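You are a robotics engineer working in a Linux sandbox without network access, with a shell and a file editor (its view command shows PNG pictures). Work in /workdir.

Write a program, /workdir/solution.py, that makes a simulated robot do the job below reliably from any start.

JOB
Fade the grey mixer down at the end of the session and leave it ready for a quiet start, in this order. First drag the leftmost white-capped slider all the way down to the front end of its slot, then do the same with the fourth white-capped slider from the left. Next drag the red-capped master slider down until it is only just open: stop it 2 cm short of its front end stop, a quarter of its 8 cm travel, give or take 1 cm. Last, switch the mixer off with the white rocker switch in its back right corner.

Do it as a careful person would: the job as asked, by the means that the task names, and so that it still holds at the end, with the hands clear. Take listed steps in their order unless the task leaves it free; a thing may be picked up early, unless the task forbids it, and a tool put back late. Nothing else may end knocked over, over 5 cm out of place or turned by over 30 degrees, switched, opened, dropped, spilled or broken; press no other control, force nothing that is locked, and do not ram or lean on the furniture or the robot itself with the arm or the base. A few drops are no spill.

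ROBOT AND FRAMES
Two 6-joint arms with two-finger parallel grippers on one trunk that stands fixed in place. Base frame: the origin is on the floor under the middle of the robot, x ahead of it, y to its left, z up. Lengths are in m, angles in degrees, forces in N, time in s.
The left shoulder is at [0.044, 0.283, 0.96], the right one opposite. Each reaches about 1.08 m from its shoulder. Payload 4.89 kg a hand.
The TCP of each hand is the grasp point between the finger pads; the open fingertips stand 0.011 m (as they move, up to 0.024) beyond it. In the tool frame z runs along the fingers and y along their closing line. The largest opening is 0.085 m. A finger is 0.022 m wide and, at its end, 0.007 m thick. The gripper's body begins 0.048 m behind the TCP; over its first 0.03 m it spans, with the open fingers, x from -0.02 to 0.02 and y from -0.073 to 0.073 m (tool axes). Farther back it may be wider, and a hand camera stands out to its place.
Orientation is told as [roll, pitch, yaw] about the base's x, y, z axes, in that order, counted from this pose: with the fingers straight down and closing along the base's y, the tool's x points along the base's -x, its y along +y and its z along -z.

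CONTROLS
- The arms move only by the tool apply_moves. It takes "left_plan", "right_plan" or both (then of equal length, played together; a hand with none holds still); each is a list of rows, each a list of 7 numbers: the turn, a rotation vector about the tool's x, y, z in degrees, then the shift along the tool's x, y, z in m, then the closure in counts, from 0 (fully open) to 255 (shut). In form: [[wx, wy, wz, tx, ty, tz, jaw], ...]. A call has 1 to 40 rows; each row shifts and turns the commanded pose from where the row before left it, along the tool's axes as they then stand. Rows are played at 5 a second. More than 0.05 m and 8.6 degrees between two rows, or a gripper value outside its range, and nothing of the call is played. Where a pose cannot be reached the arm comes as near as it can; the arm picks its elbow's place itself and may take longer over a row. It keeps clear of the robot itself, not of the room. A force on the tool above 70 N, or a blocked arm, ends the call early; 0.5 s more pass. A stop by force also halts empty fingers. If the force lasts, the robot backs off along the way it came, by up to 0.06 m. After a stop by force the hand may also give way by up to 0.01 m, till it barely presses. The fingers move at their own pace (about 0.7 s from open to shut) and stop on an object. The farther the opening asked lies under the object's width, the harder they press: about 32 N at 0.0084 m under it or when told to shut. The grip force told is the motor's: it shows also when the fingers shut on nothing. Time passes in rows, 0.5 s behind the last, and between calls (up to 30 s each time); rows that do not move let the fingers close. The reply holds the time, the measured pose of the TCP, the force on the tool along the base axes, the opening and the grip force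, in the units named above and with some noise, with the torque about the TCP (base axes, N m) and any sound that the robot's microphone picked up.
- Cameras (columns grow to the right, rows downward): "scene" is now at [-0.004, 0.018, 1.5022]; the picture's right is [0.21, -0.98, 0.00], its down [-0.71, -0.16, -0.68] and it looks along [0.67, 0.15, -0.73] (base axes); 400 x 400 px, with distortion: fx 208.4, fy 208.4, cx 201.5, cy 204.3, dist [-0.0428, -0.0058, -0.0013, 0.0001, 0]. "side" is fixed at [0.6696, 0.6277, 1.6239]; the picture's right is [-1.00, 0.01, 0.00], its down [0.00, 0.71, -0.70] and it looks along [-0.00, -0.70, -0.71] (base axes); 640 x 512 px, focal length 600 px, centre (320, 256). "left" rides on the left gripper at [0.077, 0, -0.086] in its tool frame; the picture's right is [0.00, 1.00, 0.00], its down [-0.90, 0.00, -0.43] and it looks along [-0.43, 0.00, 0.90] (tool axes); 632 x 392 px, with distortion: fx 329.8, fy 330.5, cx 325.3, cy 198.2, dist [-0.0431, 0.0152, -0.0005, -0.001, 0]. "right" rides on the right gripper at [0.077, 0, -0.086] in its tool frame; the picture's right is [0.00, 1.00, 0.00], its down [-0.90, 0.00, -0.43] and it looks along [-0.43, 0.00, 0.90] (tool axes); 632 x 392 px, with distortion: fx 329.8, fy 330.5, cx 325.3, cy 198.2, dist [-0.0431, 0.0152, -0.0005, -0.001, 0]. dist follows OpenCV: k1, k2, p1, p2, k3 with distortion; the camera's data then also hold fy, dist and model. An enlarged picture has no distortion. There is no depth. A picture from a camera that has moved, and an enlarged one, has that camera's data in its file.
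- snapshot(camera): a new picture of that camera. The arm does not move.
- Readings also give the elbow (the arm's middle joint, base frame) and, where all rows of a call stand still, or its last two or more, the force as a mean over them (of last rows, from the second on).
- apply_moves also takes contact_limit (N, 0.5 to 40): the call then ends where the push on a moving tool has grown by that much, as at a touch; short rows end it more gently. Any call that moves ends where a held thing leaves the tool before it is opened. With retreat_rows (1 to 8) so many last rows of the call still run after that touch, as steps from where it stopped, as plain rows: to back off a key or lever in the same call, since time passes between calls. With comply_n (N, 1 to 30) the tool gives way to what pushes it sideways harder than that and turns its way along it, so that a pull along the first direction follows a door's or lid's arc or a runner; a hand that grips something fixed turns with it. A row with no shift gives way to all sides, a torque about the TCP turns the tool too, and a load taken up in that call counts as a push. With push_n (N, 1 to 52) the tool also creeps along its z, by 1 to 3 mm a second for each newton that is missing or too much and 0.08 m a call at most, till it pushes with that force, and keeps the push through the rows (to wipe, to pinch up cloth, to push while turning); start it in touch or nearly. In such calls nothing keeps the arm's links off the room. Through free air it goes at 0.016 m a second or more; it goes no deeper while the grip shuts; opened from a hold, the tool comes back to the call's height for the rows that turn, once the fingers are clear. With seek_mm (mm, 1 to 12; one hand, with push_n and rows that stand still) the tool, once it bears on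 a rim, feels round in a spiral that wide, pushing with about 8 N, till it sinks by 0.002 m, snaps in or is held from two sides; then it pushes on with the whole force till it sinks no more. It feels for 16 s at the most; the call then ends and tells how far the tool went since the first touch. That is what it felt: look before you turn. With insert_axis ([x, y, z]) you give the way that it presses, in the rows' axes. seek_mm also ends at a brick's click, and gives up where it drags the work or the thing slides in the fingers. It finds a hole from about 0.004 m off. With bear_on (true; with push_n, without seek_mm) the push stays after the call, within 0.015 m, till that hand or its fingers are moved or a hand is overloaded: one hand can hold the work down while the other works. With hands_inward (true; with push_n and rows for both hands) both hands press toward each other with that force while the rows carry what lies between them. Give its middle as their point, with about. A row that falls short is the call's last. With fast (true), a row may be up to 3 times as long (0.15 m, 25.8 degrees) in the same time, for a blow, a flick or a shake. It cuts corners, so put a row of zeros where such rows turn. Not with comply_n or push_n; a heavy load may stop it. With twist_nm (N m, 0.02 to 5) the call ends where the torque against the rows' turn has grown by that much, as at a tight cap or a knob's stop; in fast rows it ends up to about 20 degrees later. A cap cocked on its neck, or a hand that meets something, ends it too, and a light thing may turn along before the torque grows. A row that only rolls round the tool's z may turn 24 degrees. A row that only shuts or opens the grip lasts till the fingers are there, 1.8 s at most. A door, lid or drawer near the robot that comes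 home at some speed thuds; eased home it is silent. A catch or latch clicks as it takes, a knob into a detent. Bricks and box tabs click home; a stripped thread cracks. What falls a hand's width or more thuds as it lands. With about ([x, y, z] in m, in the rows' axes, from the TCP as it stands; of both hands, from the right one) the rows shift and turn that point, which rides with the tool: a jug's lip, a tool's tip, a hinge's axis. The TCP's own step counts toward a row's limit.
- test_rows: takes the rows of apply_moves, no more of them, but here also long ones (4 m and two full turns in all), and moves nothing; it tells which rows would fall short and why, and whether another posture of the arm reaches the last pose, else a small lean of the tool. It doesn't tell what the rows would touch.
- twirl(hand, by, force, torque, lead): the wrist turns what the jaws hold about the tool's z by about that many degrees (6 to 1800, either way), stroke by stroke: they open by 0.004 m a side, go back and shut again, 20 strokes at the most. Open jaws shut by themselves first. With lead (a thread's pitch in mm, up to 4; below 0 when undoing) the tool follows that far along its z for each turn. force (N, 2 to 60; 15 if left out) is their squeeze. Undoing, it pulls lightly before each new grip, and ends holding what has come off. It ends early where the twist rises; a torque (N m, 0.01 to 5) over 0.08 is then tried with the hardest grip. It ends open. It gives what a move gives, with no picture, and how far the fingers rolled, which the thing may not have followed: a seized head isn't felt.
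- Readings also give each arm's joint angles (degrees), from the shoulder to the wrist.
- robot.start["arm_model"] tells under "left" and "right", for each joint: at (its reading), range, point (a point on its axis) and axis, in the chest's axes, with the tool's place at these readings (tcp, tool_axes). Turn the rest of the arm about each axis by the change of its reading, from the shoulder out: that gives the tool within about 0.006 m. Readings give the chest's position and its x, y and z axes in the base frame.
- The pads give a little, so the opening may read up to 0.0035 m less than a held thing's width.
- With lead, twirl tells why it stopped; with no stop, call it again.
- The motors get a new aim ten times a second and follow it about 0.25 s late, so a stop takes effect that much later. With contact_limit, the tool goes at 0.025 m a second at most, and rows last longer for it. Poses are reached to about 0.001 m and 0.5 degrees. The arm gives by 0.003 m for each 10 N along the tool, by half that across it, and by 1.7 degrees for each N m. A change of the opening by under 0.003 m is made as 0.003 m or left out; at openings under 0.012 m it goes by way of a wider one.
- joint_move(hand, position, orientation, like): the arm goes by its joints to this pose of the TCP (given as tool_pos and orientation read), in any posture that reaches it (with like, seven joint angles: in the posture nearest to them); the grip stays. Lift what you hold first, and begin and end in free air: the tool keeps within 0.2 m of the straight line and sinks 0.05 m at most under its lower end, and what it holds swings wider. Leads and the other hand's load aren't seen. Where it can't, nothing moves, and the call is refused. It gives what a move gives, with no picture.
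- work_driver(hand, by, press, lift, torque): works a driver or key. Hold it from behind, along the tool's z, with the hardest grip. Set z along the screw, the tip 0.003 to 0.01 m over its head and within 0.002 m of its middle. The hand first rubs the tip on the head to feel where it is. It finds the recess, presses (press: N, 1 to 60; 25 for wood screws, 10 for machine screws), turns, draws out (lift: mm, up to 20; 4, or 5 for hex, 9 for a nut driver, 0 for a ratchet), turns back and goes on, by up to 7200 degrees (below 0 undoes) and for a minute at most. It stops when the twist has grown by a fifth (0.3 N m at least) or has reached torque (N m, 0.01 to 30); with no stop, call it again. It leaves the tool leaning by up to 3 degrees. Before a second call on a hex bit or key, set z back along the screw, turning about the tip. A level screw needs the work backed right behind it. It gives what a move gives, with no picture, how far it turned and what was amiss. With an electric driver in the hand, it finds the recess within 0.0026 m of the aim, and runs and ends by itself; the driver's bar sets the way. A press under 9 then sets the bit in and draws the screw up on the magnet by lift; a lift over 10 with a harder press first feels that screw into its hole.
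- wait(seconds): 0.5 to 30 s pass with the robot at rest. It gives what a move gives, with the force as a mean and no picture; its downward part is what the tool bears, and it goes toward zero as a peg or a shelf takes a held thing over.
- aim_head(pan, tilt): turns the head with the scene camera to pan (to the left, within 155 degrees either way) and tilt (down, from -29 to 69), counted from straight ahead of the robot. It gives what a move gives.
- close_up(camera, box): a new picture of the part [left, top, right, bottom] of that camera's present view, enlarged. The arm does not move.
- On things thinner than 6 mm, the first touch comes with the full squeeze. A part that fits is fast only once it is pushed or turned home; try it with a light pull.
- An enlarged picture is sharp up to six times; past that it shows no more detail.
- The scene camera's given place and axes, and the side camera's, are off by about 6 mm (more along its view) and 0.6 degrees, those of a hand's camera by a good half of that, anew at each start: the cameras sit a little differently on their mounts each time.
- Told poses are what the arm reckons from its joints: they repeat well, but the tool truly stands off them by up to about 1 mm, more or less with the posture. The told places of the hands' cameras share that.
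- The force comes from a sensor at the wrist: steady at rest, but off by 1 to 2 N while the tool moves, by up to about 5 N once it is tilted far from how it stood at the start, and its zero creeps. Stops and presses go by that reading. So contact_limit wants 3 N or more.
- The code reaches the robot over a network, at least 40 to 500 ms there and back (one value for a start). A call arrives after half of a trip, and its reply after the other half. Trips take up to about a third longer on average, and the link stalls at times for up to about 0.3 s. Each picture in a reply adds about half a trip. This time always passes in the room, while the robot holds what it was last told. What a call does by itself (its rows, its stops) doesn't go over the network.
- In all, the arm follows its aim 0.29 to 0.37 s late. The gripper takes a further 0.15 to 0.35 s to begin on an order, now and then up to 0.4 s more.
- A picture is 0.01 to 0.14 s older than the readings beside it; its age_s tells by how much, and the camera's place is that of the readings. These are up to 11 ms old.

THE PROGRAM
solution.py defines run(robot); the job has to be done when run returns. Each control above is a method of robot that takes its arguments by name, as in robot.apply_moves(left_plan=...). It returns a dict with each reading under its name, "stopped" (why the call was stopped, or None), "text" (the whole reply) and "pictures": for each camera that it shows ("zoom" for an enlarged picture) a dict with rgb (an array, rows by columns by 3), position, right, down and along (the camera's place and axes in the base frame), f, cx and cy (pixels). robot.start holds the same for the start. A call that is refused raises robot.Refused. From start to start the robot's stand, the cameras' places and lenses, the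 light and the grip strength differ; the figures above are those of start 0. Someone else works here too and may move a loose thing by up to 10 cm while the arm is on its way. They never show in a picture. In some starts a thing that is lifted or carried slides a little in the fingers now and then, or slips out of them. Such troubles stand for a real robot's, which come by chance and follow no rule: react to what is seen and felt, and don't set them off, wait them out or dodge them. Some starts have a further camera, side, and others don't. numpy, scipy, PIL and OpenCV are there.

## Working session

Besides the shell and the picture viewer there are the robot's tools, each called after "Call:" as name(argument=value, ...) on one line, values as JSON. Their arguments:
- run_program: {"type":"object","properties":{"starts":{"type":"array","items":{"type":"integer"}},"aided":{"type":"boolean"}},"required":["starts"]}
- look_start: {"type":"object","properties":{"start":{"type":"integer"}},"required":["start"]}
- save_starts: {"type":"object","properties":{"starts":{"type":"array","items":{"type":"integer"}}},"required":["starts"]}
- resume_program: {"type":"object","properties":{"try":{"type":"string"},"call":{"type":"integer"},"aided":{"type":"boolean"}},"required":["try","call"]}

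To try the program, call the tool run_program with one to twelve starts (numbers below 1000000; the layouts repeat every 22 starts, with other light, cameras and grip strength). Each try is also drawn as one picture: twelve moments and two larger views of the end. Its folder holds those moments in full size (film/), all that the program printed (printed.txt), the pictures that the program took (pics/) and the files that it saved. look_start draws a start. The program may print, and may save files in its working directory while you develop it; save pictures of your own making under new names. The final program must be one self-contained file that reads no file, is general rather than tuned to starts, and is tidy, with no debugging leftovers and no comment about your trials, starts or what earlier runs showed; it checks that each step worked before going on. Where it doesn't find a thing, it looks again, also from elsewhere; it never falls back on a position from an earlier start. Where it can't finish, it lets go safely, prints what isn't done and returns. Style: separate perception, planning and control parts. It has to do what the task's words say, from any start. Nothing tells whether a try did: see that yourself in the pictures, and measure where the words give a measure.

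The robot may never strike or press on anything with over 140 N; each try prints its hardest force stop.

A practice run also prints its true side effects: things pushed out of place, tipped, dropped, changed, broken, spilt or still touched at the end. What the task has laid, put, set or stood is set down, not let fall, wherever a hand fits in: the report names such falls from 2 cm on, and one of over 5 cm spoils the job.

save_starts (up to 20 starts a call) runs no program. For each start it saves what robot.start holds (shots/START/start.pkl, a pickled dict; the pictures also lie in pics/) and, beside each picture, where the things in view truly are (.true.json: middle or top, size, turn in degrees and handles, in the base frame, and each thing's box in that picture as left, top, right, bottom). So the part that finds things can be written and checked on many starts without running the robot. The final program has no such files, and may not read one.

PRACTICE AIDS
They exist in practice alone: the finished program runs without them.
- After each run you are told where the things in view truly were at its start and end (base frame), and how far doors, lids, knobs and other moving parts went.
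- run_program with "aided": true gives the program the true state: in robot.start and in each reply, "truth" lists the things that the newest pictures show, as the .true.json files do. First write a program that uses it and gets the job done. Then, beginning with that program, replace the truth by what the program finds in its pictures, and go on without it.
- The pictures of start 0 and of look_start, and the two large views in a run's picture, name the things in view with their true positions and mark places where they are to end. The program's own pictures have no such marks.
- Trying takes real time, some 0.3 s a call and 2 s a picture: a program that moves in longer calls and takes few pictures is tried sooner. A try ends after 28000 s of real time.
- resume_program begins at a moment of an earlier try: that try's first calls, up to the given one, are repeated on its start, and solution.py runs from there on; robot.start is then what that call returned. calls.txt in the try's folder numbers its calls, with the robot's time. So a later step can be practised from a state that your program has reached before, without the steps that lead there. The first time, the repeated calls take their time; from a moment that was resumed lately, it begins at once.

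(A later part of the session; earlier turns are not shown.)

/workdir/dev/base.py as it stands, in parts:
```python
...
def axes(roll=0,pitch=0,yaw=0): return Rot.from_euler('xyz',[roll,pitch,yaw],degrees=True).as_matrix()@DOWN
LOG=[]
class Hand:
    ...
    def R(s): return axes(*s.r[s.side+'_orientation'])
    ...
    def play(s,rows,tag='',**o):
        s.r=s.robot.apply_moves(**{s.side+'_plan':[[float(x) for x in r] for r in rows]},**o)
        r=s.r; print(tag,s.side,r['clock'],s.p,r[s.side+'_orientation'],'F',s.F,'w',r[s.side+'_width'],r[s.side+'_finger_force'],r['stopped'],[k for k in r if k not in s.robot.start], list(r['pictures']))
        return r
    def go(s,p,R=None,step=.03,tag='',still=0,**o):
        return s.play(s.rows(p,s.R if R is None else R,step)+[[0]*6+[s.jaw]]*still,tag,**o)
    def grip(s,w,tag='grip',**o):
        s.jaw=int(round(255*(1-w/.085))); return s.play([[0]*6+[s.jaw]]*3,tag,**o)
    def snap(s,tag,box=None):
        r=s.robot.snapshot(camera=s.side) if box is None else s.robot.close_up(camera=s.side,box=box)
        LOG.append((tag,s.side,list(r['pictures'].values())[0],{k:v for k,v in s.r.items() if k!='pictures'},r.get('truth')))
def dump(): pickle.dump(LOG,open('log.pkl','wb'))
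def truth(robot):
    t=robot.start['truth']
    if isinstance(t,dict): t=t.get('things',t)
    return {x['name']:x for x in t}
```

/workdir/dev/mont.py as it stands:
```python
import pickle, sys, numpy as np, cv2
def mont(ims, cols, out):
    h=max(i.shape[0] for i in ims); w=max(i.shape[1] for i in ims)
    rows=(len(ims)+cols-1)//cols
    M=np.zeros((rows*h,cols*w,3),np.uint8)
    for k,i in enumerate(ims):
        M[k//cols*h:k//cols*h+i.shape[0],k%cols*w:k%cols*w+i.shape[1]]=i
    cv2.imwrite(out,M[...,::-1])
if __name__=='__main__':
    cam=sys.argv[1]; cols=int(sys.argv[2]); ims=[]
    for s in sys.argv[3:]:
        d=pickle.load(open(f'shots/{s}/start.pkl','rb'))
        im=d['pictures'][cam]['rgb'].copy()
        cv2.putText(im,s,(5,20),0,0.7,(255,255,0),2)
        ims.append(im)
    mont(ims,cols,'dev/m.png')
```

Call:
run_program(starts=[0], aided=true)

```text
start 0: the program ran to its end; ended at 88 s after 49 calls; force stops 0; side effects: none; picture: runs/004_start0/film.png
truly, at the start (base frame, m): mixer channel one fader middle [0.735, 0.27, 0.879], slid to 0.06 (shut 0.0, open 0.08); mixer channel four fader middle [0.74, 0.105, 0.879], slid to 0.065 (shut 0.0, open 0.08); mixer master fader middle [0.75, -0.12, 0.879], slid to 0.075 (shut 0.0, open 0.08); mixer power switch middle [0.955, -0.13, 0.874], turned to 7.0 degrees (shut -7.0, open 7.0); mixer channel two fader middle [0.675, 0.215, 0.879], slid to 0.0 (shut 0.0, open 0.08); mixer channel three fader middle [0.675, 0.16, 0.879], slid to 0.0 (shut 0.0, open 0.08); mixer channel five fader middle [0.675, 0.05, 0.879], slid to 0.0 (shut 0.0, open 0.08); drum machine step sixteen key middle [0.66, 0.411, 0.852], slid to -0.0 (shut 0.0, open 0.003); drum machine step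 fifteen key middle [0.66, 0.435, 0.852], slid to -0.0 (shut 0.0, open 0.003); mixer channel six fader middle [0.675, -0.005, 0.879], slid to 0.0 (shut 0.0, open 0.08); mixer channel two mute key middle [0.802, 0.215, 0.873], slid to -0.0 (shut 0.0, open 0.003); drum machine step fourteen key middle [0.659, 0.458, 0.852], slid to -0.0 (shut 0.0, open 0.003); mixer channel one mute key middle [0.802, 0.27, 0.873], slid to -0.0 (shut 0.0, open 0.003); mixer channel three mute key middle [0.802, 0.16, 0.873], slid to -0.0 (shut 0.0, open 0.003); drum machine step thirteen key middle [0.658, 0.481, 0.852], slid to -0.0 (shut 0.0, open 0.003); mixer channel four mute key middle [0.802, 0.105, 0.873], slid to -0.0 (shut 0.0, open 0.003)
truly, at the end (base frame, m): mixer channel one fader middle [0.677, 0.27, 0.879], slid to 0.0018 (shut 0.0, open 0.08); mixer channel four fader middle [0.74, 0.105, 0.879], slid to 0.065 (shut 0.0, open 0.08); mixer master fader middle [0.75, -0.12, 0.879], slid to 0.075 (shut 0.0, open 0.08); mixer power switch middle [0.955, -0.13, 0.874], turned to -7.0 degrees (shut -7.0, open 7.0); mixer channel six bass knob middle [0.845, -0.005, 0.879], turned to 135.0 degrees (shut 0.0, open 270.0); mixer channel six treble knob middle [0.89, -0.005, 0.879], turned to 135.0 degrees (shut 0.0, open 270.0); mixer channel six mute key middle [0.802, -0.005, 0.873], slid to -0.0 (shut 0.0, open 0.003); mixer channel six gain knob middle [0.935, -0.005, 0.879], turned to 0.0 degrees (shut 0.0, open 270.0); mixer channel five bass knob middle [0.845, 0.05, 0.879], turned to 135.0 degrees (shut 0.0, open 270.0); mixer channel five treble knob middle [0.89, 0.05, 0.879], turned to 135.0 degrees (shut 0.0, open 270.0); mixer channel five mute key middle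 [0.802, 0.05, 0.873], slid to -0.0 (shut 0.0, open 0.003); mixer channel five gain knob middle [0.935, 0.05, 0.879], turned to 0.0 degrees (shut 0.0, open 270.0); mixer channel six fader middle [0.675, -0.005, 0.879], slid to 0.0 (shut 0.0, open 0.08); mixer channel four bass knob middle [0.845, 0.105, 0.879], turned to 135.0 degrees (shut 0.0, open 270.0); mixer channel four treble knob middle [0.89, 0.105, 0.879], turned to 135.0 degrees (shut 0.0, open 270.0); modular synthesizer step one knob middle [0.861, -0.373, 1.002], turned to 30.0 degrees (shut 0.0, open 270.0)
truly, parts that move: mixer channel one fader slides from 0 (shut) to 80 (open) mm: 60 at the start, 1.8 to 60 on the way, 1.8 at the end; mixer channel four fader slides from 0 (shut) to 80 (open) mm: 65 at the start, 65 to 65 on the way, 65 at the end; mixer master fader slides from 0 (shut) to 80 (open) mm: 75 at the start, 75 to 75 on the way, 75 at the end; mixer power switch turns from -7 (shut) to 7 (open) degrees: 7 at the start, -7 to 7 on the way, -7 at the end; mixer channel two fader slides from 0 (shut) to 80 (open) mm: 0 at the start, 0 to 0 on the way, 0 at the end; mixer channel three fader slides from 0 (shut) to 80 (open) mm: 0 at the start, 0 to 0 on the way, 0 at the end; mixer channel five fader slides from 0 (shut) to 80 (open) mm: 0 at the start, 0 to 0 on the way, 0 at the end; drum machine step sixteen key slides from 0 (shut) to 3 (open) mm: -0 at the start, -0 to -0 on the way, -0 at the end
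  0.8968] [-0.2, -25.2, 0.1] F [-0.2  0.1  0.2] w 0.0 24.5 None ['left_mean force', 'right_mean force', "right joints allow a turn about the tool's z of"] []
 right 71.1 [ 0.8906 -0.13    0.9266] [-0.2, -25.2, 0.1] F [-0.1  0.2  0. ] w 0.0 23.8 None ["right joints allow a turn about the tool's z of"] []
 right 73.2 [ 0.9442 -0.1296  0.9196] [-0.2, -25.2, 0.1] F [-0.1  0.2 -0.3] w 0.0 23.9 None ['left_mean force', 'right_mean force', "right joints allow a turn about the tool's z of"] []
press right 79.4 [ 0.9447 -0.1293  0.9037] [-0.2, -25.2, 0.1] F [-0.1  0.1  1.3] w 0.0 22.1 stopped in row 23 (right hand): the force on the tool changed by as much as was asked; the commanded pose now lies on the row's line, as far along as the tool got ["right joints allow a turn about the tool's z of", 'heard', 'stopped in row 23 (right hand)'] []
clock: 79.4
left_tool_pos: [0.5498, 0.3797, 1.1494]
left_orientation: [0.0, -0.1, 0.0]
left_contact_force: [-1.1, 0.1, -0.1]
left_wrist_torque: [-0.02, -0.16, 0.01]
left_width: 0.0347
left_finger_force: 0.1
left_joint angles: [-11.1, -2.6, 0.0, 91.6, 89.1, 90.0, -11.1]
left_elbow: [0.042, 0.409, 1.385]
right_tool_pos: [0.9447, -0.1293, 0.9037]
right_orientation: [-0.2, -25.2, 0.1]
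right_contact_force: [-0.1, 0.1, 1.3]
right_wrist_torque: [-0.04, -0.01, -0.01]
right_width: 0.0
right_finger_force: 22.1
right_joint angles: [11.2, 57.0, 0.0, 49.4, 131.1, 94.9, 10.1]
right_elbow: [0.408, -0.3438, 1.1912]
right joints allow a turn about the tool's z of: [160.0, -180.0]
chest position: [0.0001, -0.0, 0.9599]
chest axes: [[1.0, 0.0, 0.0], [0.0, 1.0, 0.0], [0.0, 0.0, 1.0]]
head pan, tilt: [12.4, 46.8]
heard: click
stopped in row 23 (right hand): the force on the tool changed by as much as was asked; the commanded pose now lies on the row's line, as far along as the tool got
rest right 81.0 [ 0.9447 -0.1293  0.9037] [-0.2, -25.2, 0.1] F [-0.3  0.   0.3] w 0.0 21.9 None ['left_mean force', 'right_mean force', "right joints allow a turn about the tool's z of"] []
 right 82.9 [ 0.9449 -0.1296  0.9333] [-0.2, -25.2, 0.1] F [-0.2  0.  -0.3] w 0.0 24.2 None ["right joints allow a turn about the tool's z of"] []
 right 84.5 [ 0.8601 -0.1303  0.9505] [-0.1, -25.3, 0.1] F [ 0.2 -0.1  0.4] w 0.0 23.6 None ["right joints allow a turn about the tool's z of"] []
grip right 87.1 [ 0.8605 -0.13    0.9503] [-0.2, -24.9, 0.1] F [ 0.3  0.1 -0.2] w 0.0851 0.2 None ['left_mean force', 'right_mean force', "right joints allow a turn about the tool's z of"] []
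```

```bash
cd /workdir; grep -E "^(\w*) (left|right) |row" runs/004_start0/printed.txt | sed -e "s/\[[^]]*mean force.*//; s/\[\"[a-z]* joints.*//" | cut -c1-200; grep "mean force:" runs/004_start0/printed.txt; python3 -c "
import pickle,sys,cv2
sys.path.insert(0,'dev')
from mont import mont
o=pickle.load(open('runs/004_start0/log.pkl','rb'))
ims=[]
for n,s,p,r,t in o:
    im=p['rgb'].copy(); cv2.putText(im,n,(5,20),0,0.7,(255,255,0),2); ims.append(im)
mont(ims,3,'dev/m.png')
"
```

```text
 right 2.2 [ 0.5196 -0.3799  1.1804] [0.0, -0.1, 0.0] F [-0.1  0.6  0. ] w 0.0851 0.2 None 
 left 4.8 [0.6993 0.15   1.05  ] [0.1, 0.1, 0.0] F [-0.7 -0.1  0.3] w 0.0851 0.0 None 
 left 7.4 [0.7356 0.2701 0.9599] [-0.1, 0.0, 0.0] F [-0.1  0.9  0.5] w 0.0851 0.0 None 
grip left 10.8 [0.7356 0.2702 0.9597] [0.0, -0.1, 0.0] F [-0.5  0.7  0.7] w 0.0347 0.2 None 
 left 12.8 [0.7351 0.27   0.9154] [0.0, -0.1, 0.0] F [-0.2  0.6  0.9] w 0.0347 0.2 None 
touch left 17.0 [0.7349 0.27   0.8935] [0.0, 0.0, 0.0] F [-0.4  0.6  1.4] w 0.0347 0.2 stopped in row 14 (left hand): the force on the tool changed by as much as was asked; the commanded pose now lies
stopped in row 14 (left hand): the force on the tool changed by as much as was asked; the commanded pose now lies on the row's line, as far along as the tool got
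rest left 18.6 [0.7349 0.27   0.8935] [0.0, -0.1, 0.0] F [0.1 0.5 0.6] w 0.0347 0.0 None 
 left 20.5 [0.7352 0.2701 0.8974] [0.0, -0.1, 0.0] F [-0.2  0.6  0. ] w 0.0347 0.1 None 
grip left 23.2 [0.7352 0.2702 0.8974] [0.0, -0.1, 0.0] F [0.  0.6 0. ] w 0.0128 3.0 None 
rest left 24.8 [0.7352 0.2702 0.8974] [0.0, -0.1, 0.0] F [0.  0.4 0.2] w 0.0128 2.8 None 
drag left 27.3 [0.7148 0.27   0.8974] [0.1, -0.1, 0.0] F [0.2 2.5 0.2] w 0.0128 2.2 None 
rest left 28.9 [0.7148 0.27   0.8974] [0.1, -0.1, 0.0] F [0.3 3.1 0.2] w 0.0128 2.6 None 
drag left 33.2 [0.6738 0.2702 0.8974] [0.0, -0.1, 0.0] F [-1.  -0.6 -0.5] w 0.0128 2.5 stopped in row 16 (left hand): the force on the tool changed by as much as was asked; the commanded pose now lies
stopped in row 16 (left hand): the force on the tool changed by as much as was asked; the commanded pose now lies on the row's line, as far along as the tool got
rest left 34.8 [0.6739 0.2702 0.8974] [0.0, -0.1, 0.0] F [-0.6  0.3  0. ] w 0.0128 2.5 None 
grip left 36.7 [0.6739 0.2702 0.8974] [0.0, -0.1, 0.0] F [-0.9  0.4 -0.3] w 0.0347 0.1 None 
 left 38.3 [0.6734 0.2703 0.9672] [0.0, -0.1, 0.0] F [-0.1  0.2 -0.6] w 0.0347 0.1 None 
 left 41.5 [0.5496 0.38   1.1495] [0.0, -0.2, 0.0] F [-0.6  0.3  0.2] w 0.0347 0.1 None 
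 right 44.9 [ 0.7001 -0.1196  1.0487] [-0.2, 0.0, 0.0] F [-0.3  0.3  0.1] w 0.0851 0.1 None 
grip right 48.6 [ 0.7001 -0.1197  1.0487] [-0.1, -0.1, 0.0] F [ 0.3 -0.1 -0.6] w 0.0 23.8 None 
 right 51.1 [ 0.7194 -0.0705  0.9152] [-0.2, 0.1, 0.0] F [-0.1  0.1  0.5] w 0.0 23.8 None 
touch right 55.3 [ 0.7197 -0.0703  0.8942] [-0.2, 0.1, 0.0] F [ 0.1 -0.2  0.4] w 0.0 24.0 stopped in row 14 (right hand): the force on the tool changed by as much as was asked; the commanded pose now 
rest right 56.8 [ 0.7197 -0.0703  0.8942] [-0.2, 0.1, 0.0] F [0.4 0.2 0.3] w 0.0 23.6 None 
 right 58.3 [ 0.7191 -0.0705  0.9442] [-0.2, 0.0, 0.0] F [ 0.2  0.  -0.2] w 0.0 23.5 None 
 right 60.3 [ 0.8003 -0.1305  0.9602] [0.4, -24.7, -0.1] F [ 0.3  0.8 -0.1] w 0.0 23.7 None 
every row is in reach
 right 63.6 [ 0.8897 -0.1299  0.9194] [-0.2, -25.2, 0.1] F [-0.5  0.2  0.2] w 0.0 24.0 None 
touch right 68.1 [ 0.8903 -0.1299  0.8968] [-0.2, -25.2, 0.1] F [0.1 0.  0.8] w 0.0 23.7 stopped in row 16 (right hand): the force on the tool changed by as much as was asked; the commanded pose now l
rest right 69.7 [ 0.8904 -0.1299  0.8968] [-0.2, -25.2, 0.1] F [-0.2  0.1  0.2] w 0.0 24.5 None 
 right 71.1 [ 0.8906 -0.13    0.9266] [-0.2, -25.2, 0.1] F [-0.1  0.2  0. ] w 0.0 23.8 None 
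 right 73.2 [ 0.9442 -0.1296  0.9196] [-0.2, -25.2, 0.1] F [-0.1  0.2 -0.3] w 0.0 23.9 None 
press right 79.4 [ 0.9447 -0.1293  0.9037] [-0.2, -25.2, 0.1] F [-0.1  0.1  1.3] w 0.0 22.1 stopped in row 23 (right hand): the force on the tool changed by as much as was asked; the commanded pose no
stopped in row 23 (right hand): the force on the tool changed by as much as was asked; the commanded pose now lies on the row's line, as far along as the tool got
rest right 81.0 [ 0.9447 -0.1293  0.9037] [-0.2, -25.2, 0.1] F [-0.3  0.   0.3] w 0.0 21.9 None 
 right 82.9 [ 0.9449 -0.1296  0.9333] [-0.2, -25.2, 0.1] F [-0.2  0.  -0.3] w 0.0 24.2 None 
 right 84.5 [ 0.8601 -0.1303  0.9505] [-0.1, -25.3, 0.1] F [ 0.2 -0.1  0.4] w 0.0 23.6 None 
grip right 87.1 [ 0.8605 -0.13    0.9503] [-0.2, -24.9, 0.1] F [ 0.3  0.1 -0.2] w 0.0851 0.2 None 
left_mean force: [-0.2, 0.45, 0.01]
right_mean force: [0.05, 0.31, 0.02]
```

View /workdir/dev/m.png

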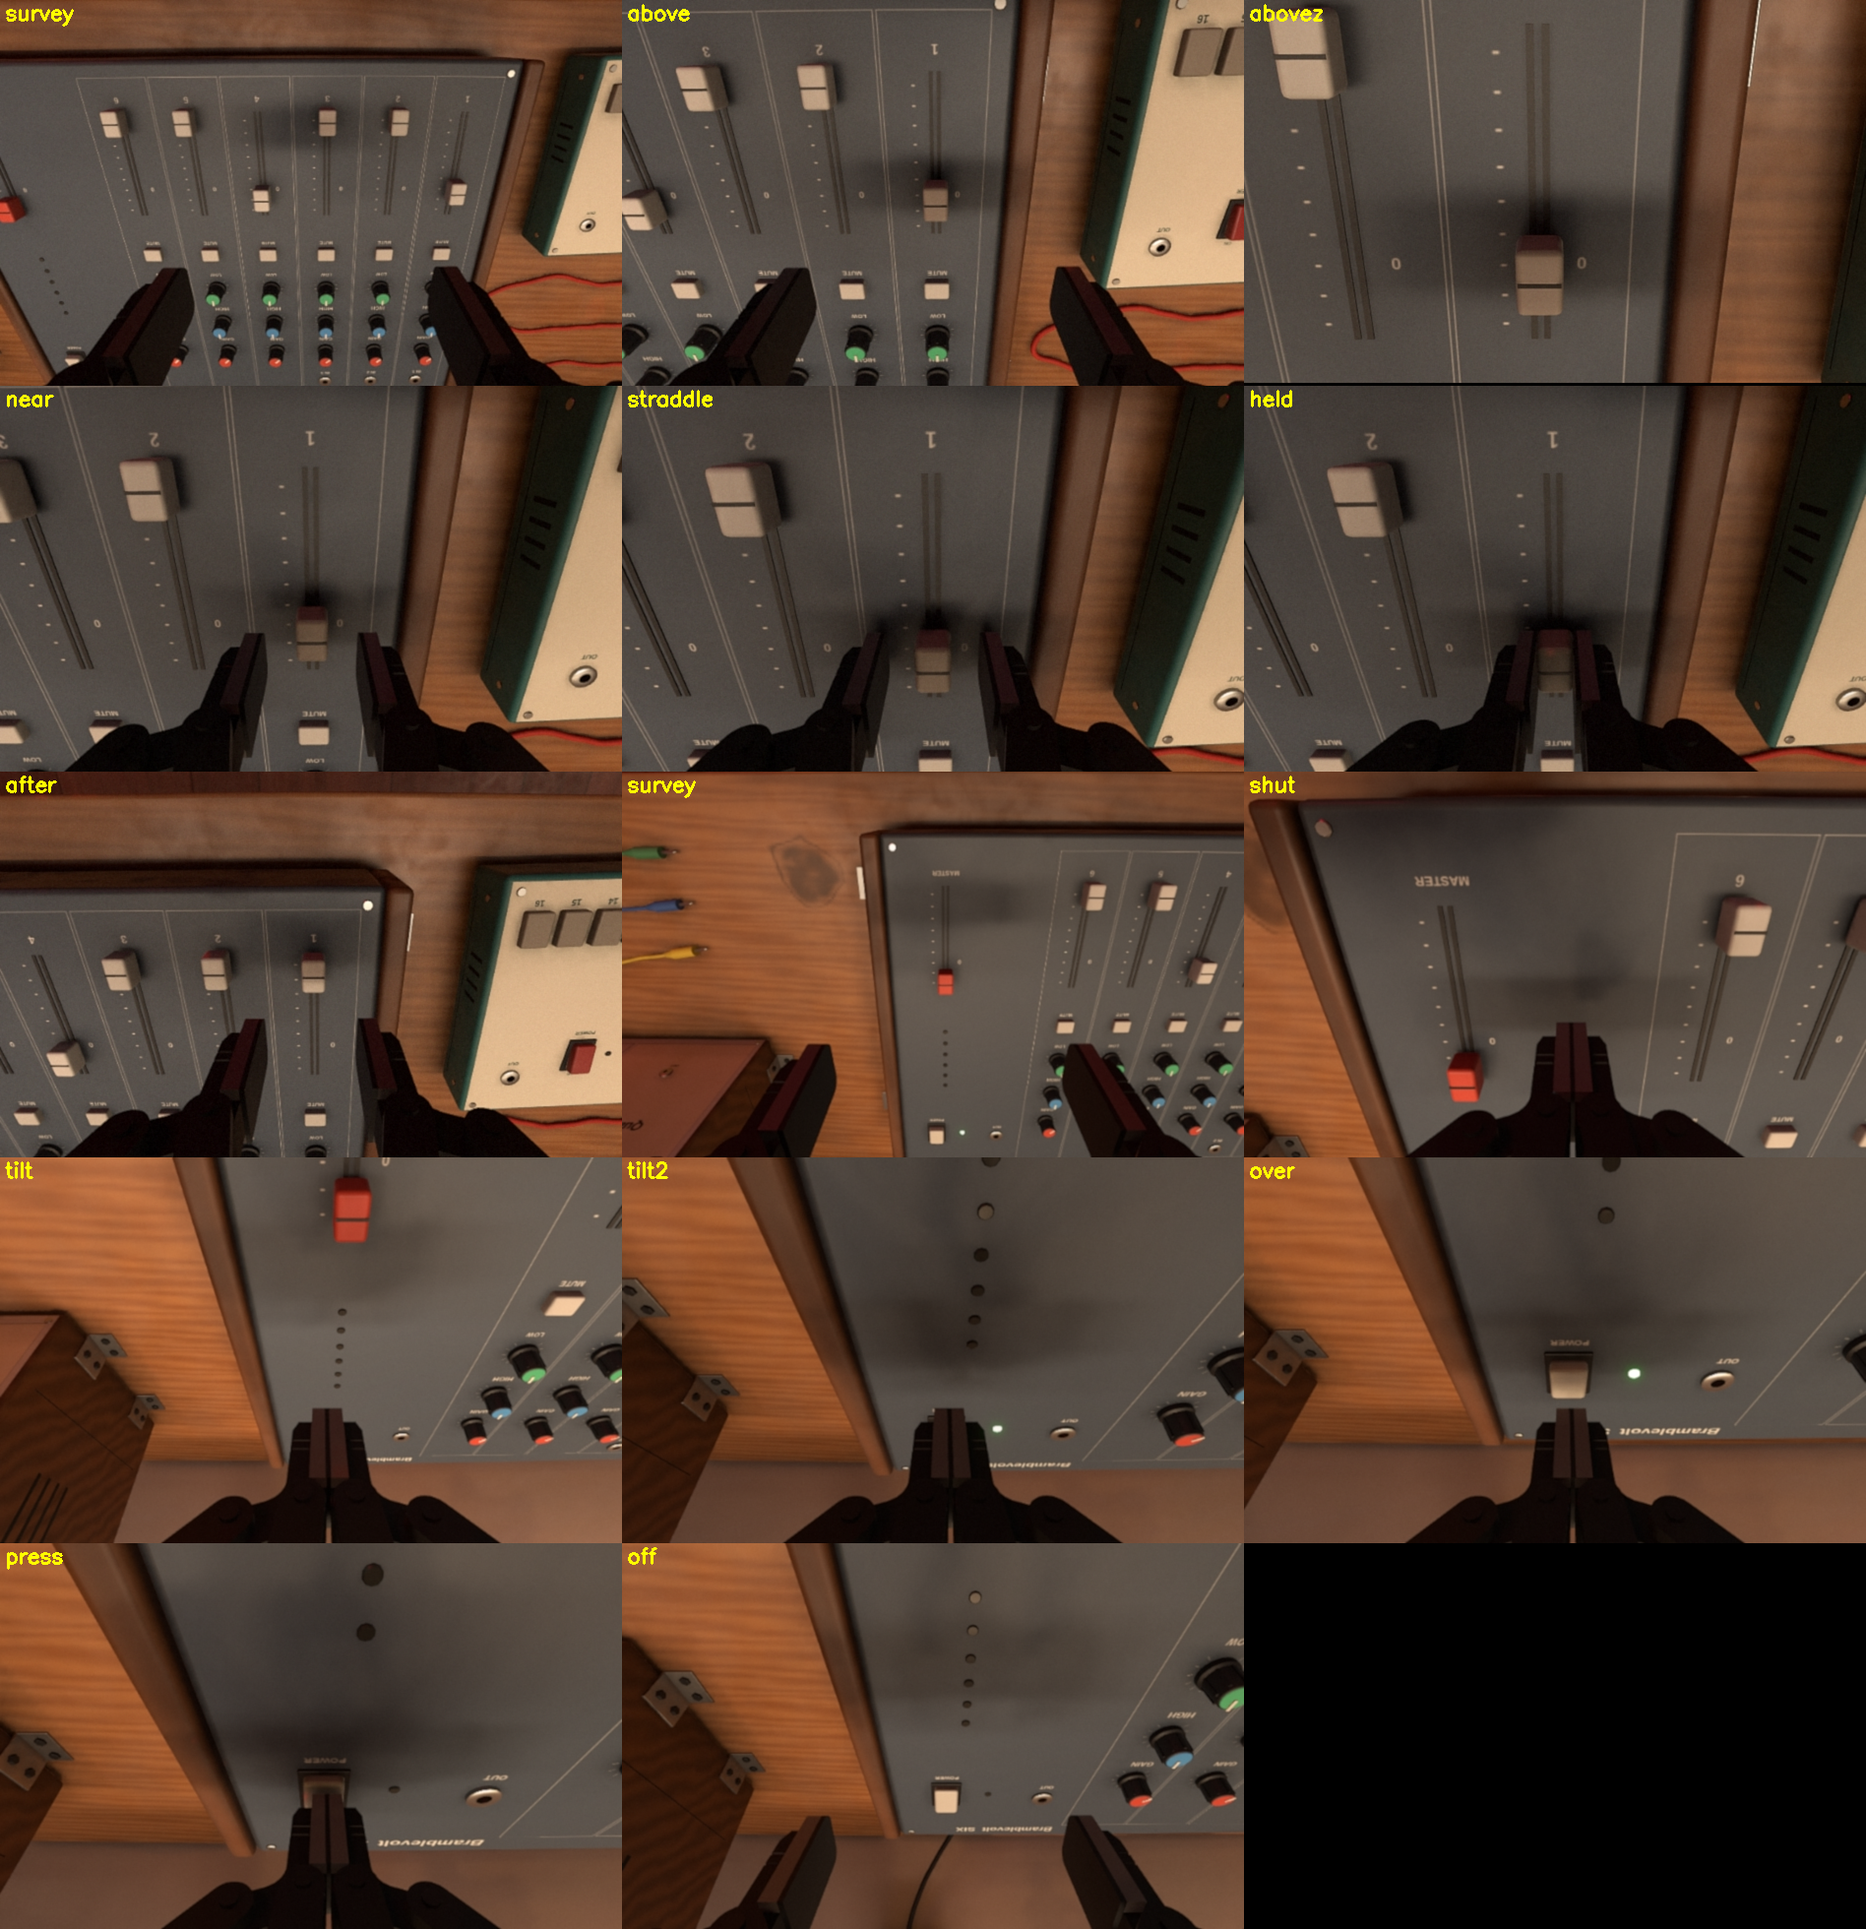

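View /workdir/runs/004_start0/film.png

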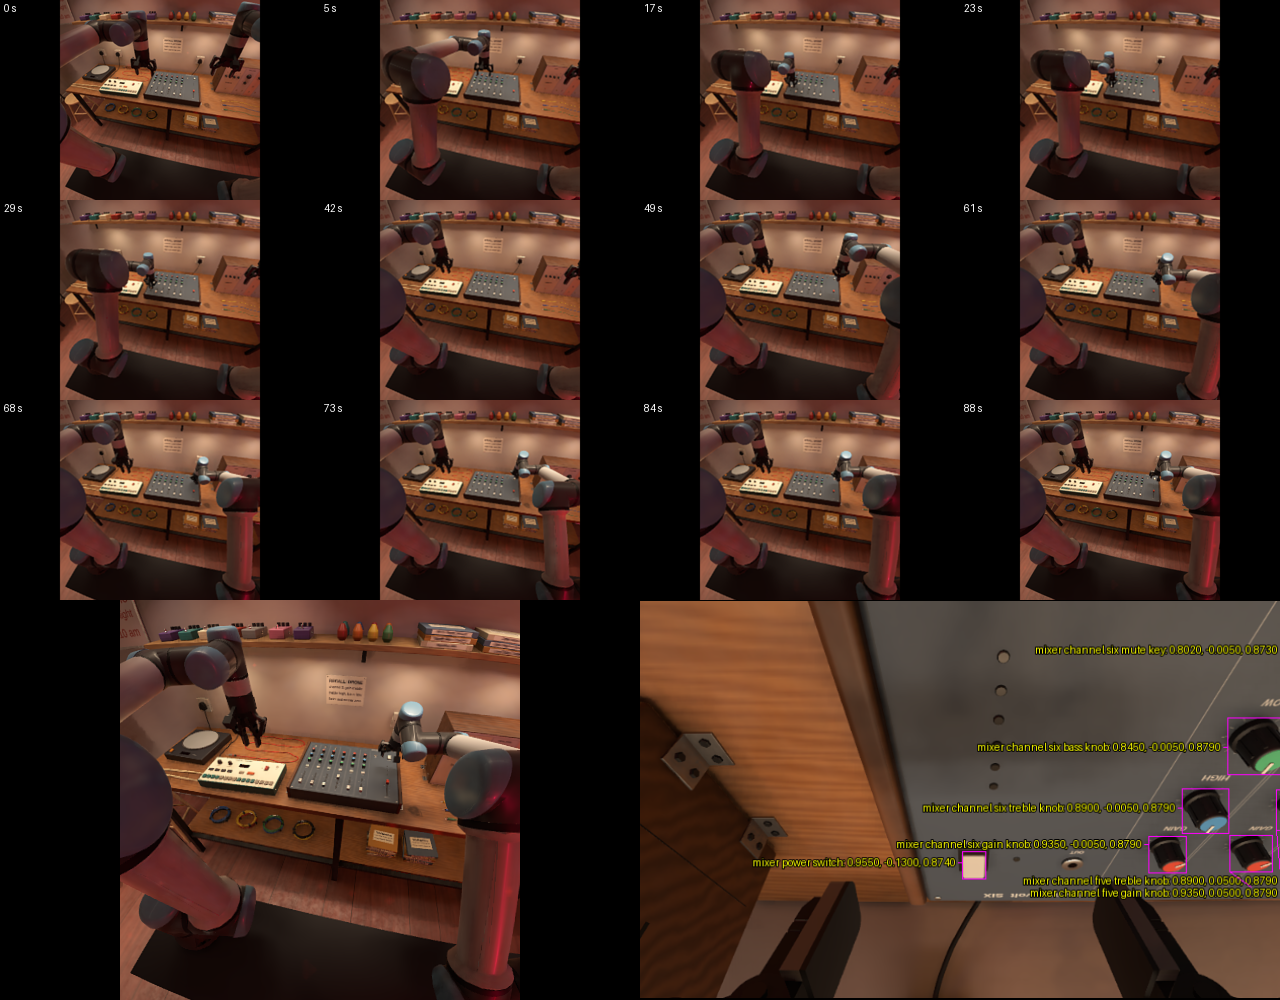

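```bash
cd /workdir; python3 - <<'E'
s=open('dev/base.py').read()
s=s.replace("""r['stopped'],[k for k in r if k not in s.robot.start], list(r['pictures']))""","""(r['stopped'] or '')[:20],r.get('heard',''),r.get(s.side+'_mean force',''))""")
s=s.replace("        r=s.r; print(","        r=s.r\n        if tag: print(")
s=s.replace("{k:v for k,v in s.r.items() if k!='pictures'},r.get('truth')","{k:v for k,v in s.r.items() if k not in('pictures','truth')},None")
open('dev/base.py','w').write(s)
E
cat dev/base.py > solution.py; cat >> solution.py <<'E'
def survey(H,y0):
    x0=.70
    for k,(d,o) in enumerate([((0,.05,.20),(0,0,0)),((0,-.05,.20),(0,0,0)),((0,0,.17),(0,0,35)),((0,0,.17),(0,0,-35)),((.04,0,.15),(0,-15,0))]):
        H.go([x0+d[0],y0+d[1],.87+d[2]],axes(*o),still=2); H.snap('survey%d'%k)
def slide(H,c,to,stop):
    H.go([c[0]-.045,c[1],.97],axes(),still=2); H.snap('aim')
    H.jaw=150
    H.go([c[0],c[1],.93]); H.go([c[0],c[1],.885],step=.004,contact_limit=4,tag='touch')
    H.go(H.p+[0,0,.004],still=3,tag='up')
    H.grip(.010,tag=''); H.play([[0]*6+[H.jaw]]*3,'held')
    if stop:
        H.go([to+.008,H.p[1],H.p[2]],step=.008,still=3,tag='fast')
        H.go([to-.006,H.p[1],H.p[2]],step=.001,contact_limit=4,tag='stop')
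        H.play([[0]*6+[H.jaw]]*3,'rest')
        for k in range(4):
            H.play([[0,0,0,.0005,0,0,H.jaw]]+[[0]*6+[H.jaw]]*4,'creep')
            if H.r[H.side+'_mean force'][0]>3: break
    else: H.go([to,H.p[1],H.p[2]],step=.008,still=3,tag='fast')
    H.grip(.035,tag='open'); H.go(H.p+[0,0,.05]); H.jaw=0
    H.go([to-.045,c[1],.97],still=2); H.snap('after')
def run(robot):
    np.set_printoptions(precision=4,suppress=True)
    T=truth(robot)
    c1=np.array(T['mixer channel one fader']['centre']); c4=c1+[.005,-.165,0]; m=c1+[.015,-.39,0]; sw=c1+[.22,-.4,0]
    LOG.append(('truth',c1,None,None,None))
    L=Hand(robot,'left'); R=Hand(robot,'right')
    try:
        R.go([.52,-.28,1.18],axes()); L.go([.52,.28,1.18],axes(),still=2)
        robot.aim_head(pan=0,tilt=38)
        LOG.append(('scene','scene',robot.snapshot(camera='scene')['pictures']['scene'],None,None))
        LOG.append(('scenez','scene',robot.close_up(camera='scene',box=[100,105,300,305])['pictures']['zoom'],None,None))
        L.snap('ready'); R.snap('ready')
        yc=c1[1]-.205
        survey(L,yc+.07)
        slide(L,c1,.675,True); slide(L,c4,.675,True)
        L.go([.52,.28,1.18],axes())
        survey(R,yc-.09)
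        slide(R,m,.695,False)
        for dy in (.04,-.03):
            R.go([sw[0]-.10,sw[1]+dy,.98],axes(pitch=-15),still=2); R.snap('rocker')
        A=axes(pitch=-25)
        R.go([sw[0]-.04,sw[1],.96],A,still=2); R.snap('rocker')
        R.grip(0,tag=''); R.go([.945,sw[1],.92],A,still=2); R.snap('over')
        R.go([.945,sw[1],.893],step=.002,contact_limit=6,tag='press')
        R.go(R.p+[0,0,.03]); R.jaw=0; R.go([sw[0]-.04,sw[1],.96],A,still=4); R.snap('off')
    finally: dump()
E
```

```text
(no output)
```

Call:
run_program(starts=[1,11], aided=true)

```text
start 1: the program ran to its end; ended at 142 s after 83 calls; force stops 0; side effects: none; picture: runs/005_start1/film.png
truly, at the start (base frame, m): mixer channel one fader middle [0.735, 0.17, 0.879], slid to 0.06 (shut 0.0, open 0.08); mixer channel four fader middle [0.74, 0.005, 0.879], slid to 0.065 (shut 0.0, open 0.08); mixer master fader middle [0.75, -0.22, 0.879], slid to 0.075 (shut 0.0, open 0.08); mixer power switch middle [0.955, -0.23, 0.874], turned to 7.0 degrees (shut -7.0, open 7.0); mixer channel two fader middle [0.675, 0.115, 0.879], slid to 0.0 (shut 0.0, open 0.08); mixer channel three fader middle [0.675, 0.06, 0.879], slid to 0.0 (shut 0.0, open 0.08); modular synthesizer step one knob middle [0.861, -0.473, 1.002], turned to 30.0 degrees (shut 0.0, open 270.0); drum machine step sixteen key middle [0.66, 0.311, 0.852], slid to -0.0 (shut 0.0, open 0.003); modular synthesizer step two knob middle [0.861, -0.508, 1.002], turned to 80.0 degrees (shut 0.0, open 270.0); drum machine step fifteen key middle [0.66, 0.335, 0.852], slid to -0.0 (shut 0.0, open 0.003); modular synthesizer step three knob middle [0.861, -0.543, 1.002], turned to 130.0 degrees (shut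 0.0, open 270.0); drum machine step fourteen key middle [0.659, 0.358, 0.852], slid to -0.0 (shut 0.0, open 0.003); drum machine step thirteen key middle [0.658, 0.381, 0.852], slid to -0.0 (shut 0.0, open 0.003); modular synthesizer step four knob middle [0.861, -0.578, 1.002], turned to 180.0 degrees (shut 0.0, open 270.0); drum machine step twelve key middle [0.657, 0.405, 0.852], slid to -0.0 (shut 0.0, open 0.003); mixer channel one mute key middle [0.802, 0.17, 0.873], slid to -0.0 (shut 0.0, open 0.003)
truly, at the end (base frame, m): mixer channel one fader middle [0.675, 0.17, 0.879], slid to -0.0 (shut 0.0, open 0.08); mixer channel four fader middle [0.675, 0.005, 0.879], slid to -0.0 (shut 0.0, open 0.08); mixer master fader middle [0.696, -0.22, 0.879], slid to 0.021 (shut 0.0, open 0.08); mixer power switch middle [0.955, -0.23, 0.874], turned to -7.0 degrees (shut -7.0, open 7.0); mixer channel six gain knob middle [0.935, -0.105, 0.879], turned to 0.0 degrees (shut 0.0, open 270.0); mixer channel six treble knob middle [0.89, -0.105, 0.879], turned to 135.0 degrees (shut 0.0, open 270.0); mixer channel six bass knob middle [0.845, -0.105, 0.879], turned to 135.0 degrees (shut 0.0, open 270.0); mixer channel six mute key middle [0.802, -0.105, 0.873], slid to -0.0 (shut 0.0, open 0.003); mixer channel five gain knob middle [0.935, -0.05, 0.879], turned to 0.0 degrees (shut 0.0, open 270.0); mixer channel five treble knob middle [0.89, -0.05, 0.879], turned to 135.0 degrees (shut 0.0, open 270.0); mixer channel five bass knob middle [0.845, -0.05, 0.879], turned to 135.0 degrees (shut 0.0, open 270.0); mixer channel five mute key middle [0.802, -0.05, 0.873], slid to -0.0 (shut 0.0, open 0.003); mixer cord middle [1.105, -0.168, 0.836]; mixer channel four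 gain knob middle [0.935, 0.005, 0.879], turned to 0.0 degrees (shut 0.0, open 270.0); mixer channel four treble knob middle [0.89, 0.005, 0.879], turned to 135.0 degrees (shut 0.0, open 270.0); mixer plug middle [1.172, -0.27, 0.971], turned -90.0 degrees
truly, parts that move: mixer channel one fader slides from 0 (shut) to 80 (open) mm: 60 at the start, -0 to 60 on the way, -0 at the end; mixer channel four fader slides from 0 (shut) to 80 (open) mm: 65 at the start, -0 to 65 on the way, -0 at the end; mixer master fader slides from 0 (shut) to 80 (open) mm: 75 at the start, 21 to 75 on the way, 21 at the end; mixer power switch turns from -7 (shut) to 7 (open) degrees: 7 at the start, -7 to 7 on the way, -7 at the end; mixer channel two fader slides from 0 (shut) to 80 (open) mm: 0 at the start, 0 to 0 on the way, 0 at the end; mixer channel three fader slides from 0 (shut) to 80 (open) mm: 0 at the start, 0 to 0 on the way, 0 at the end; modular synthesizer step one knob turns from 0 (shut) to 270 (open) degrees: 30 at the start, 30 to 30 on the way, 30 at the end; drum machine step sixteen key slides from 0 (shut) to 3 (open) mm: -0 at the start, -0 to -0 on the way, -0 at the end
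touch left 31.1 [0.735  0.1701 0.8933] [0.2, -0.1, 0.2] F [0.1 0.3 1.8] w 0.0357 0.1 stopped in row 12 (l  
up left 32.8 [0.7351 0.1699 0.8975] [0.2, -0.2, 0.2] F [0.  0.2 0. ] w 0.0357 0.2   [-0.02, 0.16, 0.06]
held left 36.2 [0.7351 0.1697 0.8975] [0.1, -0.2, 0.1] F [0.6 0.1 0.4] w 0.0128 16.6   [-0.08, 0.31, 0.45]
fast left 39.1 [0.6833 0.1697 0.8975] [0.1, -0.4, 0.1] F [0.4 0.2 0.3] w 0.0128 16.7   [0.31, 0.26, 0.33]
stop left 42.2 [0.6749 0.1697 0.8975] [0.2, -0.3, 0.1] F [1.1 0.1 0.5] w 0.0128 16.4 stopped in row 12 (l  
rest left 43.8 [0.6749 0.1697 0.8975] [0.1, -0.3, 0.1] F [0.6 0.2 0.8] w 0.0128 16.6   [0.31, 0.15, 0.56]
creep left 45.7 [0.6749 0.1697 0.8975] [0.1, -0.3, 0.1] F [ 3.4 -0.2  0.4] w 0.0128 16.6   [3.31, -0.18, 0.36]
open left 47.5 [0.6738 0.1697 0.897 ] [0.1, 0.0, 0.1] F [0.1 0.3 0.6] w 0.0353 0.0   [1.01, 0.02, 0.26]
touch left 59.6 [0.7401 0.0051 0.8932] [0.0, 0.4, 0.1] F [-0.1  0.4  1.1] w 0.0349 0.1 stopped in row 12 (l  
up left 61.3 [0.7403 0.005  0.8974] [0.0, 0.4, 0.1] F [ 0.4  0.3 -0.1] w 0.0349 0.0   [0.2, 0.26, 0.02]
held left 64.9 [0.7402 0.0048 0.8974] [0.0, 0.4, 0.1] F [0.5 0.2 0.2] w 0.0128 16.5   [0.21, 0.21, 0.34]
fast left 68.1 [0.6842 0.0048 0.8973] [-0.1, 0.1, 0.1] F [0.8 0.5 0.6] w 0.0128 16.8   [0.03, 0.73, 0.49]
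stop left 71.5 [0.6751 0.0047 0.8973] [0.0, 0.0, 0.1] F [0.5 0.7 0.3] w 0.0128 16.7 stopped in row 13 (l  
rest left 73.0 [0.6751 0.0047 0.8973] [0.0, 0.0, 0.1] F [0.1 0.3 0.2] w 0.0128 16.6   [0.25, 0.52, 0.46]
creep left 74.9 [0.6751 0.0047 0.8973] [-0.1, 0.0, 0.1] F [ 3.5 -0.1  0.3] w 0.0128 16.5   [3.2, -0.01, 0.35]
open left 76.8 [0.6743 0.0049 0.8973] [-0.1, 0.0, 0.1] F [0.  0.2 0. ] w 0.0353 0.0   [0.72, 0.16, 0.07]
touch right 108.0 [ 0.7499 -0.22    0.8929] [0.0, 0.2, 0.1] F [-0.6  0.3  1. ] w 0.0357 0.1 stopped in row 12 (r  
up right 109.7 [ 0.7499 -0.2198  0.897 ] [0.0, 0.1, 0.1] F [-0.1  0.4  0.1] w 0.0357 0.0   [-0.04, 0.33, -0.07]
held right 113.4 [ 0.7498 -0.22    0.897 ] [-0.1, 0.1, 0.1] F [-0.3  0.   0. ] w 0.0128 16.9   [-0.58, -0.06, 0.4]
fast right 116.2 [ 0.6957 -0.2201  0.8971] [-0.1, -0.1, 0.0] F [ 0.  -0.2 -0.2] w 0.0128 17.1   [0.13, 0.13, 0.19]
open right 118.1 [ 0.6957 -0.2201  0.8971] [-0.1, 0.0, 0.0] F [-0.2  0.1  0.2] w 0.0353 0.1   [0.05, 0.05, 0.02]
press right 137.7 [ 0.9445 -0.2301  0.9032] [-0.3, -25.0, 0.2] F [ 0.  -0.4  0.7] w 0.0 21.5 stopped in row 13 (r click

start 11: the program ran to its end; ended at 133 s after 84 calls; force stops 0; side effects: none; picture: runs/005_start11/film.png
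truly, at the start (base frame, m): mixer channel one fader middle [0.735, 0.22, 0.879], slid to 0.06 (shut 0.0, open 0.08); mixer channel four fader middle [0.74, 0.055, 0.879], slid to 0.065 (shut 0.0, open 0.08); mixer master fader middle [0.75, -0.17, 0.879], slid to 0.075 (shut 0.0, open 0.08); mixer power switch middle [0.955, -0.18, 0.874], turned to 7.0 degrees (shut -7.0, open 7.0); drum machine step sixteen key middle [0.66, 0.361, 0.852], slid to -0.0 (shut 0.0, open 0.003); drum machine step fifteen key middle [0.659, 0.385, 0.852], slid to -0.0 (shut 0.0, open 0.003); drum machine step fourteen key middle [0.659, 0.408, 0.852], slid to -0.0 (shut 0.0, open 0.003); mixer channel two fader middle [0.675, 0.165, 0.879], slid to 0.0 (shut 0.0, open 0.08); drum machine step thirteen key middle [0.658, 0.432, 0.852], slid to -0.0 (shut 0.0, open 0.003); drum machine step twelve key middle [0.657, 0.455, 0.852], slid to -0.0 (shut 0.0, open 0.003); mixer channel one mute key middle [0.802, 0.22, 0.873], slid to -0.0 (shut 0.0, open 0.003); drum machine power switch middle [0.764, 0.426, 0.854], turned to -7.0 degrees (shut -7.0, open 7.0); drum machine step eleven key middle [0.656, 0.479, 0.852], slid to -0.0 (shut 0.0, open 0.003); mixer channel three fader middle [0.675, 0.11, 0.879], slid to 0.0 (shut 0.0, open 0.08); drum machine step ten key middle [0.655, 0.502, 0.852], slid to -0.0 (shut 0.0, open 0.003); drum machine start key middle [0.71, 0.49, 0.852], slid to -0.0 (shut 0.0, open 0.003)
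truly, at the end (base frame, m): mixer channel one fader middle [0.675, 0.22, 0.879], slid to -0.0 (shut 0.0, open 0.08); mixer channel four fader middle [0.675, 0.055, 0.879], slid to -0.0 (shut 0.0, open 0.08); mixer master fader middle [0.696, -0.17, 0.879], slid to 0.021 (shut 0.0, open 0.08); mixer power switch middle [0.955, -0.18, 0.874], turned to -7.0 degrees (shut -7.0, open 7.0); mixer channel six gain knob middle [0.935, -0.055, 0.879], turned to 0.0 degrees (shut 0.0, open 270.0); mixer channel six treble knob middle [0.89, -0.055, 0.879], turned to 135.0 degrees (shut 0.0, open 270.0); mixer channel six bass knob middle [0.845, -0.055, 0.879], turned to 135.0 degrees (shut 0.0, open 270.0); mixer channel six mute key middle [0.802, -0.055, 0.873], slid to -0.0 (shut 0.0, open 0.003); mixer channel five gain knob middle [0.935, 0.0, 0.879], turned to 0.0 degrees (shut 0.0, open 270.0); mixer channel five treble knob middle [0.89, 0.0, 0.879], turned to 135.0 degrees (shut 0.0, open 270.0); mixer channel five bass knob middle [0.845, 0.0, 0.879], turned to 135.0 degrees (shut 0.0, open 270.0); mixer channel five mute key middle [0.802, 0.0, 0.873], slid to -0.0 (shut 0.0, open 0.003); mixer cord middle [1.105, -0.118, 0.836]; mixer channel four gain knob middle [0.935, 0.055, 0.879], turned to 0.0 degrees (shut 0.0, open 270.0); mixer channel four treble knob middle [0.89, 0.055, 0.879], turned to 135.0 degrees (shut 0.0, open 270.0); modular synthesizer step one knob middle [0.861, -0.423, 1.002], turned to 30.0 degrees (shut 0.0, open 270.0)
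truly, parts that move: mixer channel one fader slides from 0 (shut) to 80 (open) mm: 60 at the start, -0 to 60 on the way, -0 at the end; mixer channel four fader slides from 0 (shut) to 80 (open) mm: 65 at the start, 0 to 65 on the way, -0 at the end; mixer master fader slides from 0 (shut) to 80 (open) mm: 75 at the start, 20.8 to 75 on the way, 21 at the end; mixer power switch turns from -7 (shut) to 7 (open) degrees: 7 at the start, -7 to 7 on the way, -7 at the end; drum machine step sixteen key slides from 0 (shut) to 3 (open) mm: -0 at the start, -0 to -0 on the way, -0 at the end; drum machine step fifteen key slides from 0 (shut) to 3 (open) mm: -0 at the start, -0 to -0 on the way, -0 at the end; drum machine step fourteen key slides from 0 (shut) to 3 (open) mm: -0 at the start, -0 to -0 on the way, -0 at the end; mixer channel two fader slides from 0 (shut) to 80 (open) mm: 0 at the start, 0 to 0 on the way, 0 at the end
28.7 [0.7354 0.2199 0.8929] [0.0, 0.2, -0.1] F [ 0.3 -0.1  1.4] w 0.0356 0.1 stopped in row 12 (l  
up left 30.3 [0.7354 0.22   0.897 ] [0.0, 0.2, -0.1] F [ 0.4 -0.1  0. ] w 0.0356 0.0   [0.45, 0.09, -0.01]
held left 34.4 [0.7353 0.22   0.8969] [0.0, 0.2, -0.1] F [ 0.6  0.4 -0.2] w 0.0129 19.6   [0.53, 0.21, -0.07]
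fast left 37.2 [0.6829 0.22   0.8967] [0.0, -0.1, 0.0] F [ 1.   0.7 -0.3] w 0.0129 19.6   [1.16, 0.84, -0.02]
stop left 40.0 [0.6753 0.2201 0.8967] [0.0, 0.0, 0.0] F [0.7 0.5 1.7] w 0.0129 19.6 stopped in row 11 (l  
rest left 41.4 [0.6753 0.2201 0.8967] [0.0, 0.0, 0.0] F [0.5 0.1 0.4] w 0.0129 19.6   [0.54, 0.39, 0.79]
creep left 43.2 [0.6753 0.2201 0.8967] [0.0, 0.0, 0.0] F [3.9 0.1 0.3] w 0.0129 19.6   [3.31, 0.11, 0.31]
open left 45.0 [0.6743 0.2202 0.8968] [0.0, 0.0, 0.0] F [0.2 0.1 0.2] w 0.0353 0.0   [1.26, 0.13, 0.29]
touch left 55.9 [0.7398 0.0552 0.8928] [0.0, 0.0, 0.0] F [0.6 0.3 0.9] w 0.0353 0.1 stopped in row 12 (l  
up left 57.5 [0.7398 0.0551 0.8966] [0.1, 0.0, 0.0] F [0.8 0.1 0.3] w 0.0353 0.1   [0.53, 0.1, 0.31]
held left 60.7 [0.7398 0.055  0.8966] [0.0, 0.0, 0.0] F [ 0.7 -0.1  0.3] w 0.0129 14.4   [0.53, 0.01, 0.35]
fast left 63.8 [0.6828 0.0551 0.8967] [0.0, -0.2, 0.0] F [0.6 0.6 0.5] w 0.0129 19.6   [0.55, 0.43, 0.57]
stop left 66.6 [0.6746 0.055  0.8968] [0.0, -0.2, 0.0] F [1.2 0.7 0.5] w 0.0129 19.8 stopped in row 11 (l  
rest left 68.0 [0.6746 0.055  0.8968] [0.0, -0.1, 0.0] F [0.7 0.3 0.2] w 0.0129 20.0   [0.63, 0.26, 0.39]
creep left 69.8 [0.6746 0.055  0.8968] [0.0, -0.1, 0.0] F [ 3.7 -0.3  0.3] w 0.0129 20.0   [2.14, 0.0, 0.27]
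creep left 71.6 [0.6746 0.055  0.8968] [0.0, -0.1, 0.0] F [ 3.4 -0.2  0.3] w 0.0129 19.5   [3.78, -0.21, 0.36]
open left 73.4 [0.6738 0.0548 0.8966] [0.0, 0.4, 0.0] F [0.8 0.2 0.2] w 0.0353 0.2   [0.99, 0.05, -0.01]
touch right 102.3 [ 0.7503 -0.1703  0.8926] [0.0, -0.1, 0.0] F [-0.3 -0.6  1. ] w 0.0356 0.2 stopped in row 12 (r  
up right 103.9 [ 0.75   -0.1702  0.8969] [0.0, -0.1, 0.0] F [-0.4 -0.1  0.3] w 0.0356 0.0   [-0.54, -0.36, 0.28]
held right 107.3 [ 0.7499 -0.1699  0.8968] [0.1, -0.1, 0.0] F [-0.8  2.5  0.3] w 0.0129 20.1   [-0.6, 2.52, 0.2]
fast right 110.2 [ 0.6959 -0.1703  0.8967] [0.2, -0.4, 0.0] F [0.1 2.7 0.7] w 0.0129 19.6   [-0.09, 3.08, 0.77]
open right 112.2 [ 0.6958 -0.1708  0.8967] [-0.3, 0.1, 0.0] F [-0.7 -0.1 -0.3] w 0.0353 0.1   [-0.57, 0.48, -0.24]
press right 129.8 [ 0.9449 -0.1797  0.9027] [0.2, -24.9, -0.1] F [ 0.6 -0.6  1.5] w 0.0 30.7 stopped in row 13 (r click
```

```bash
cd /workdir; python3 -c "
import pickle,sys,cv2
sys.path.insert(0,'dev')
from mont import mont
o=pickle.load(open('runs/005_start11/log.pkl','rb'))
ims=[]
for n,s,p,r,t in o[1:]:
    im=cv2.resize(p['rgb'],None,fx=.75,fy=.75,interpolation=cv2.INTER_AREA); cv2.putText(im,n,(5,20),0,0.7,(255,255,0),2); ims.append(im)
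mont(ims[:24],4,'dev/m.png')
"
```

```text
(no output)
```

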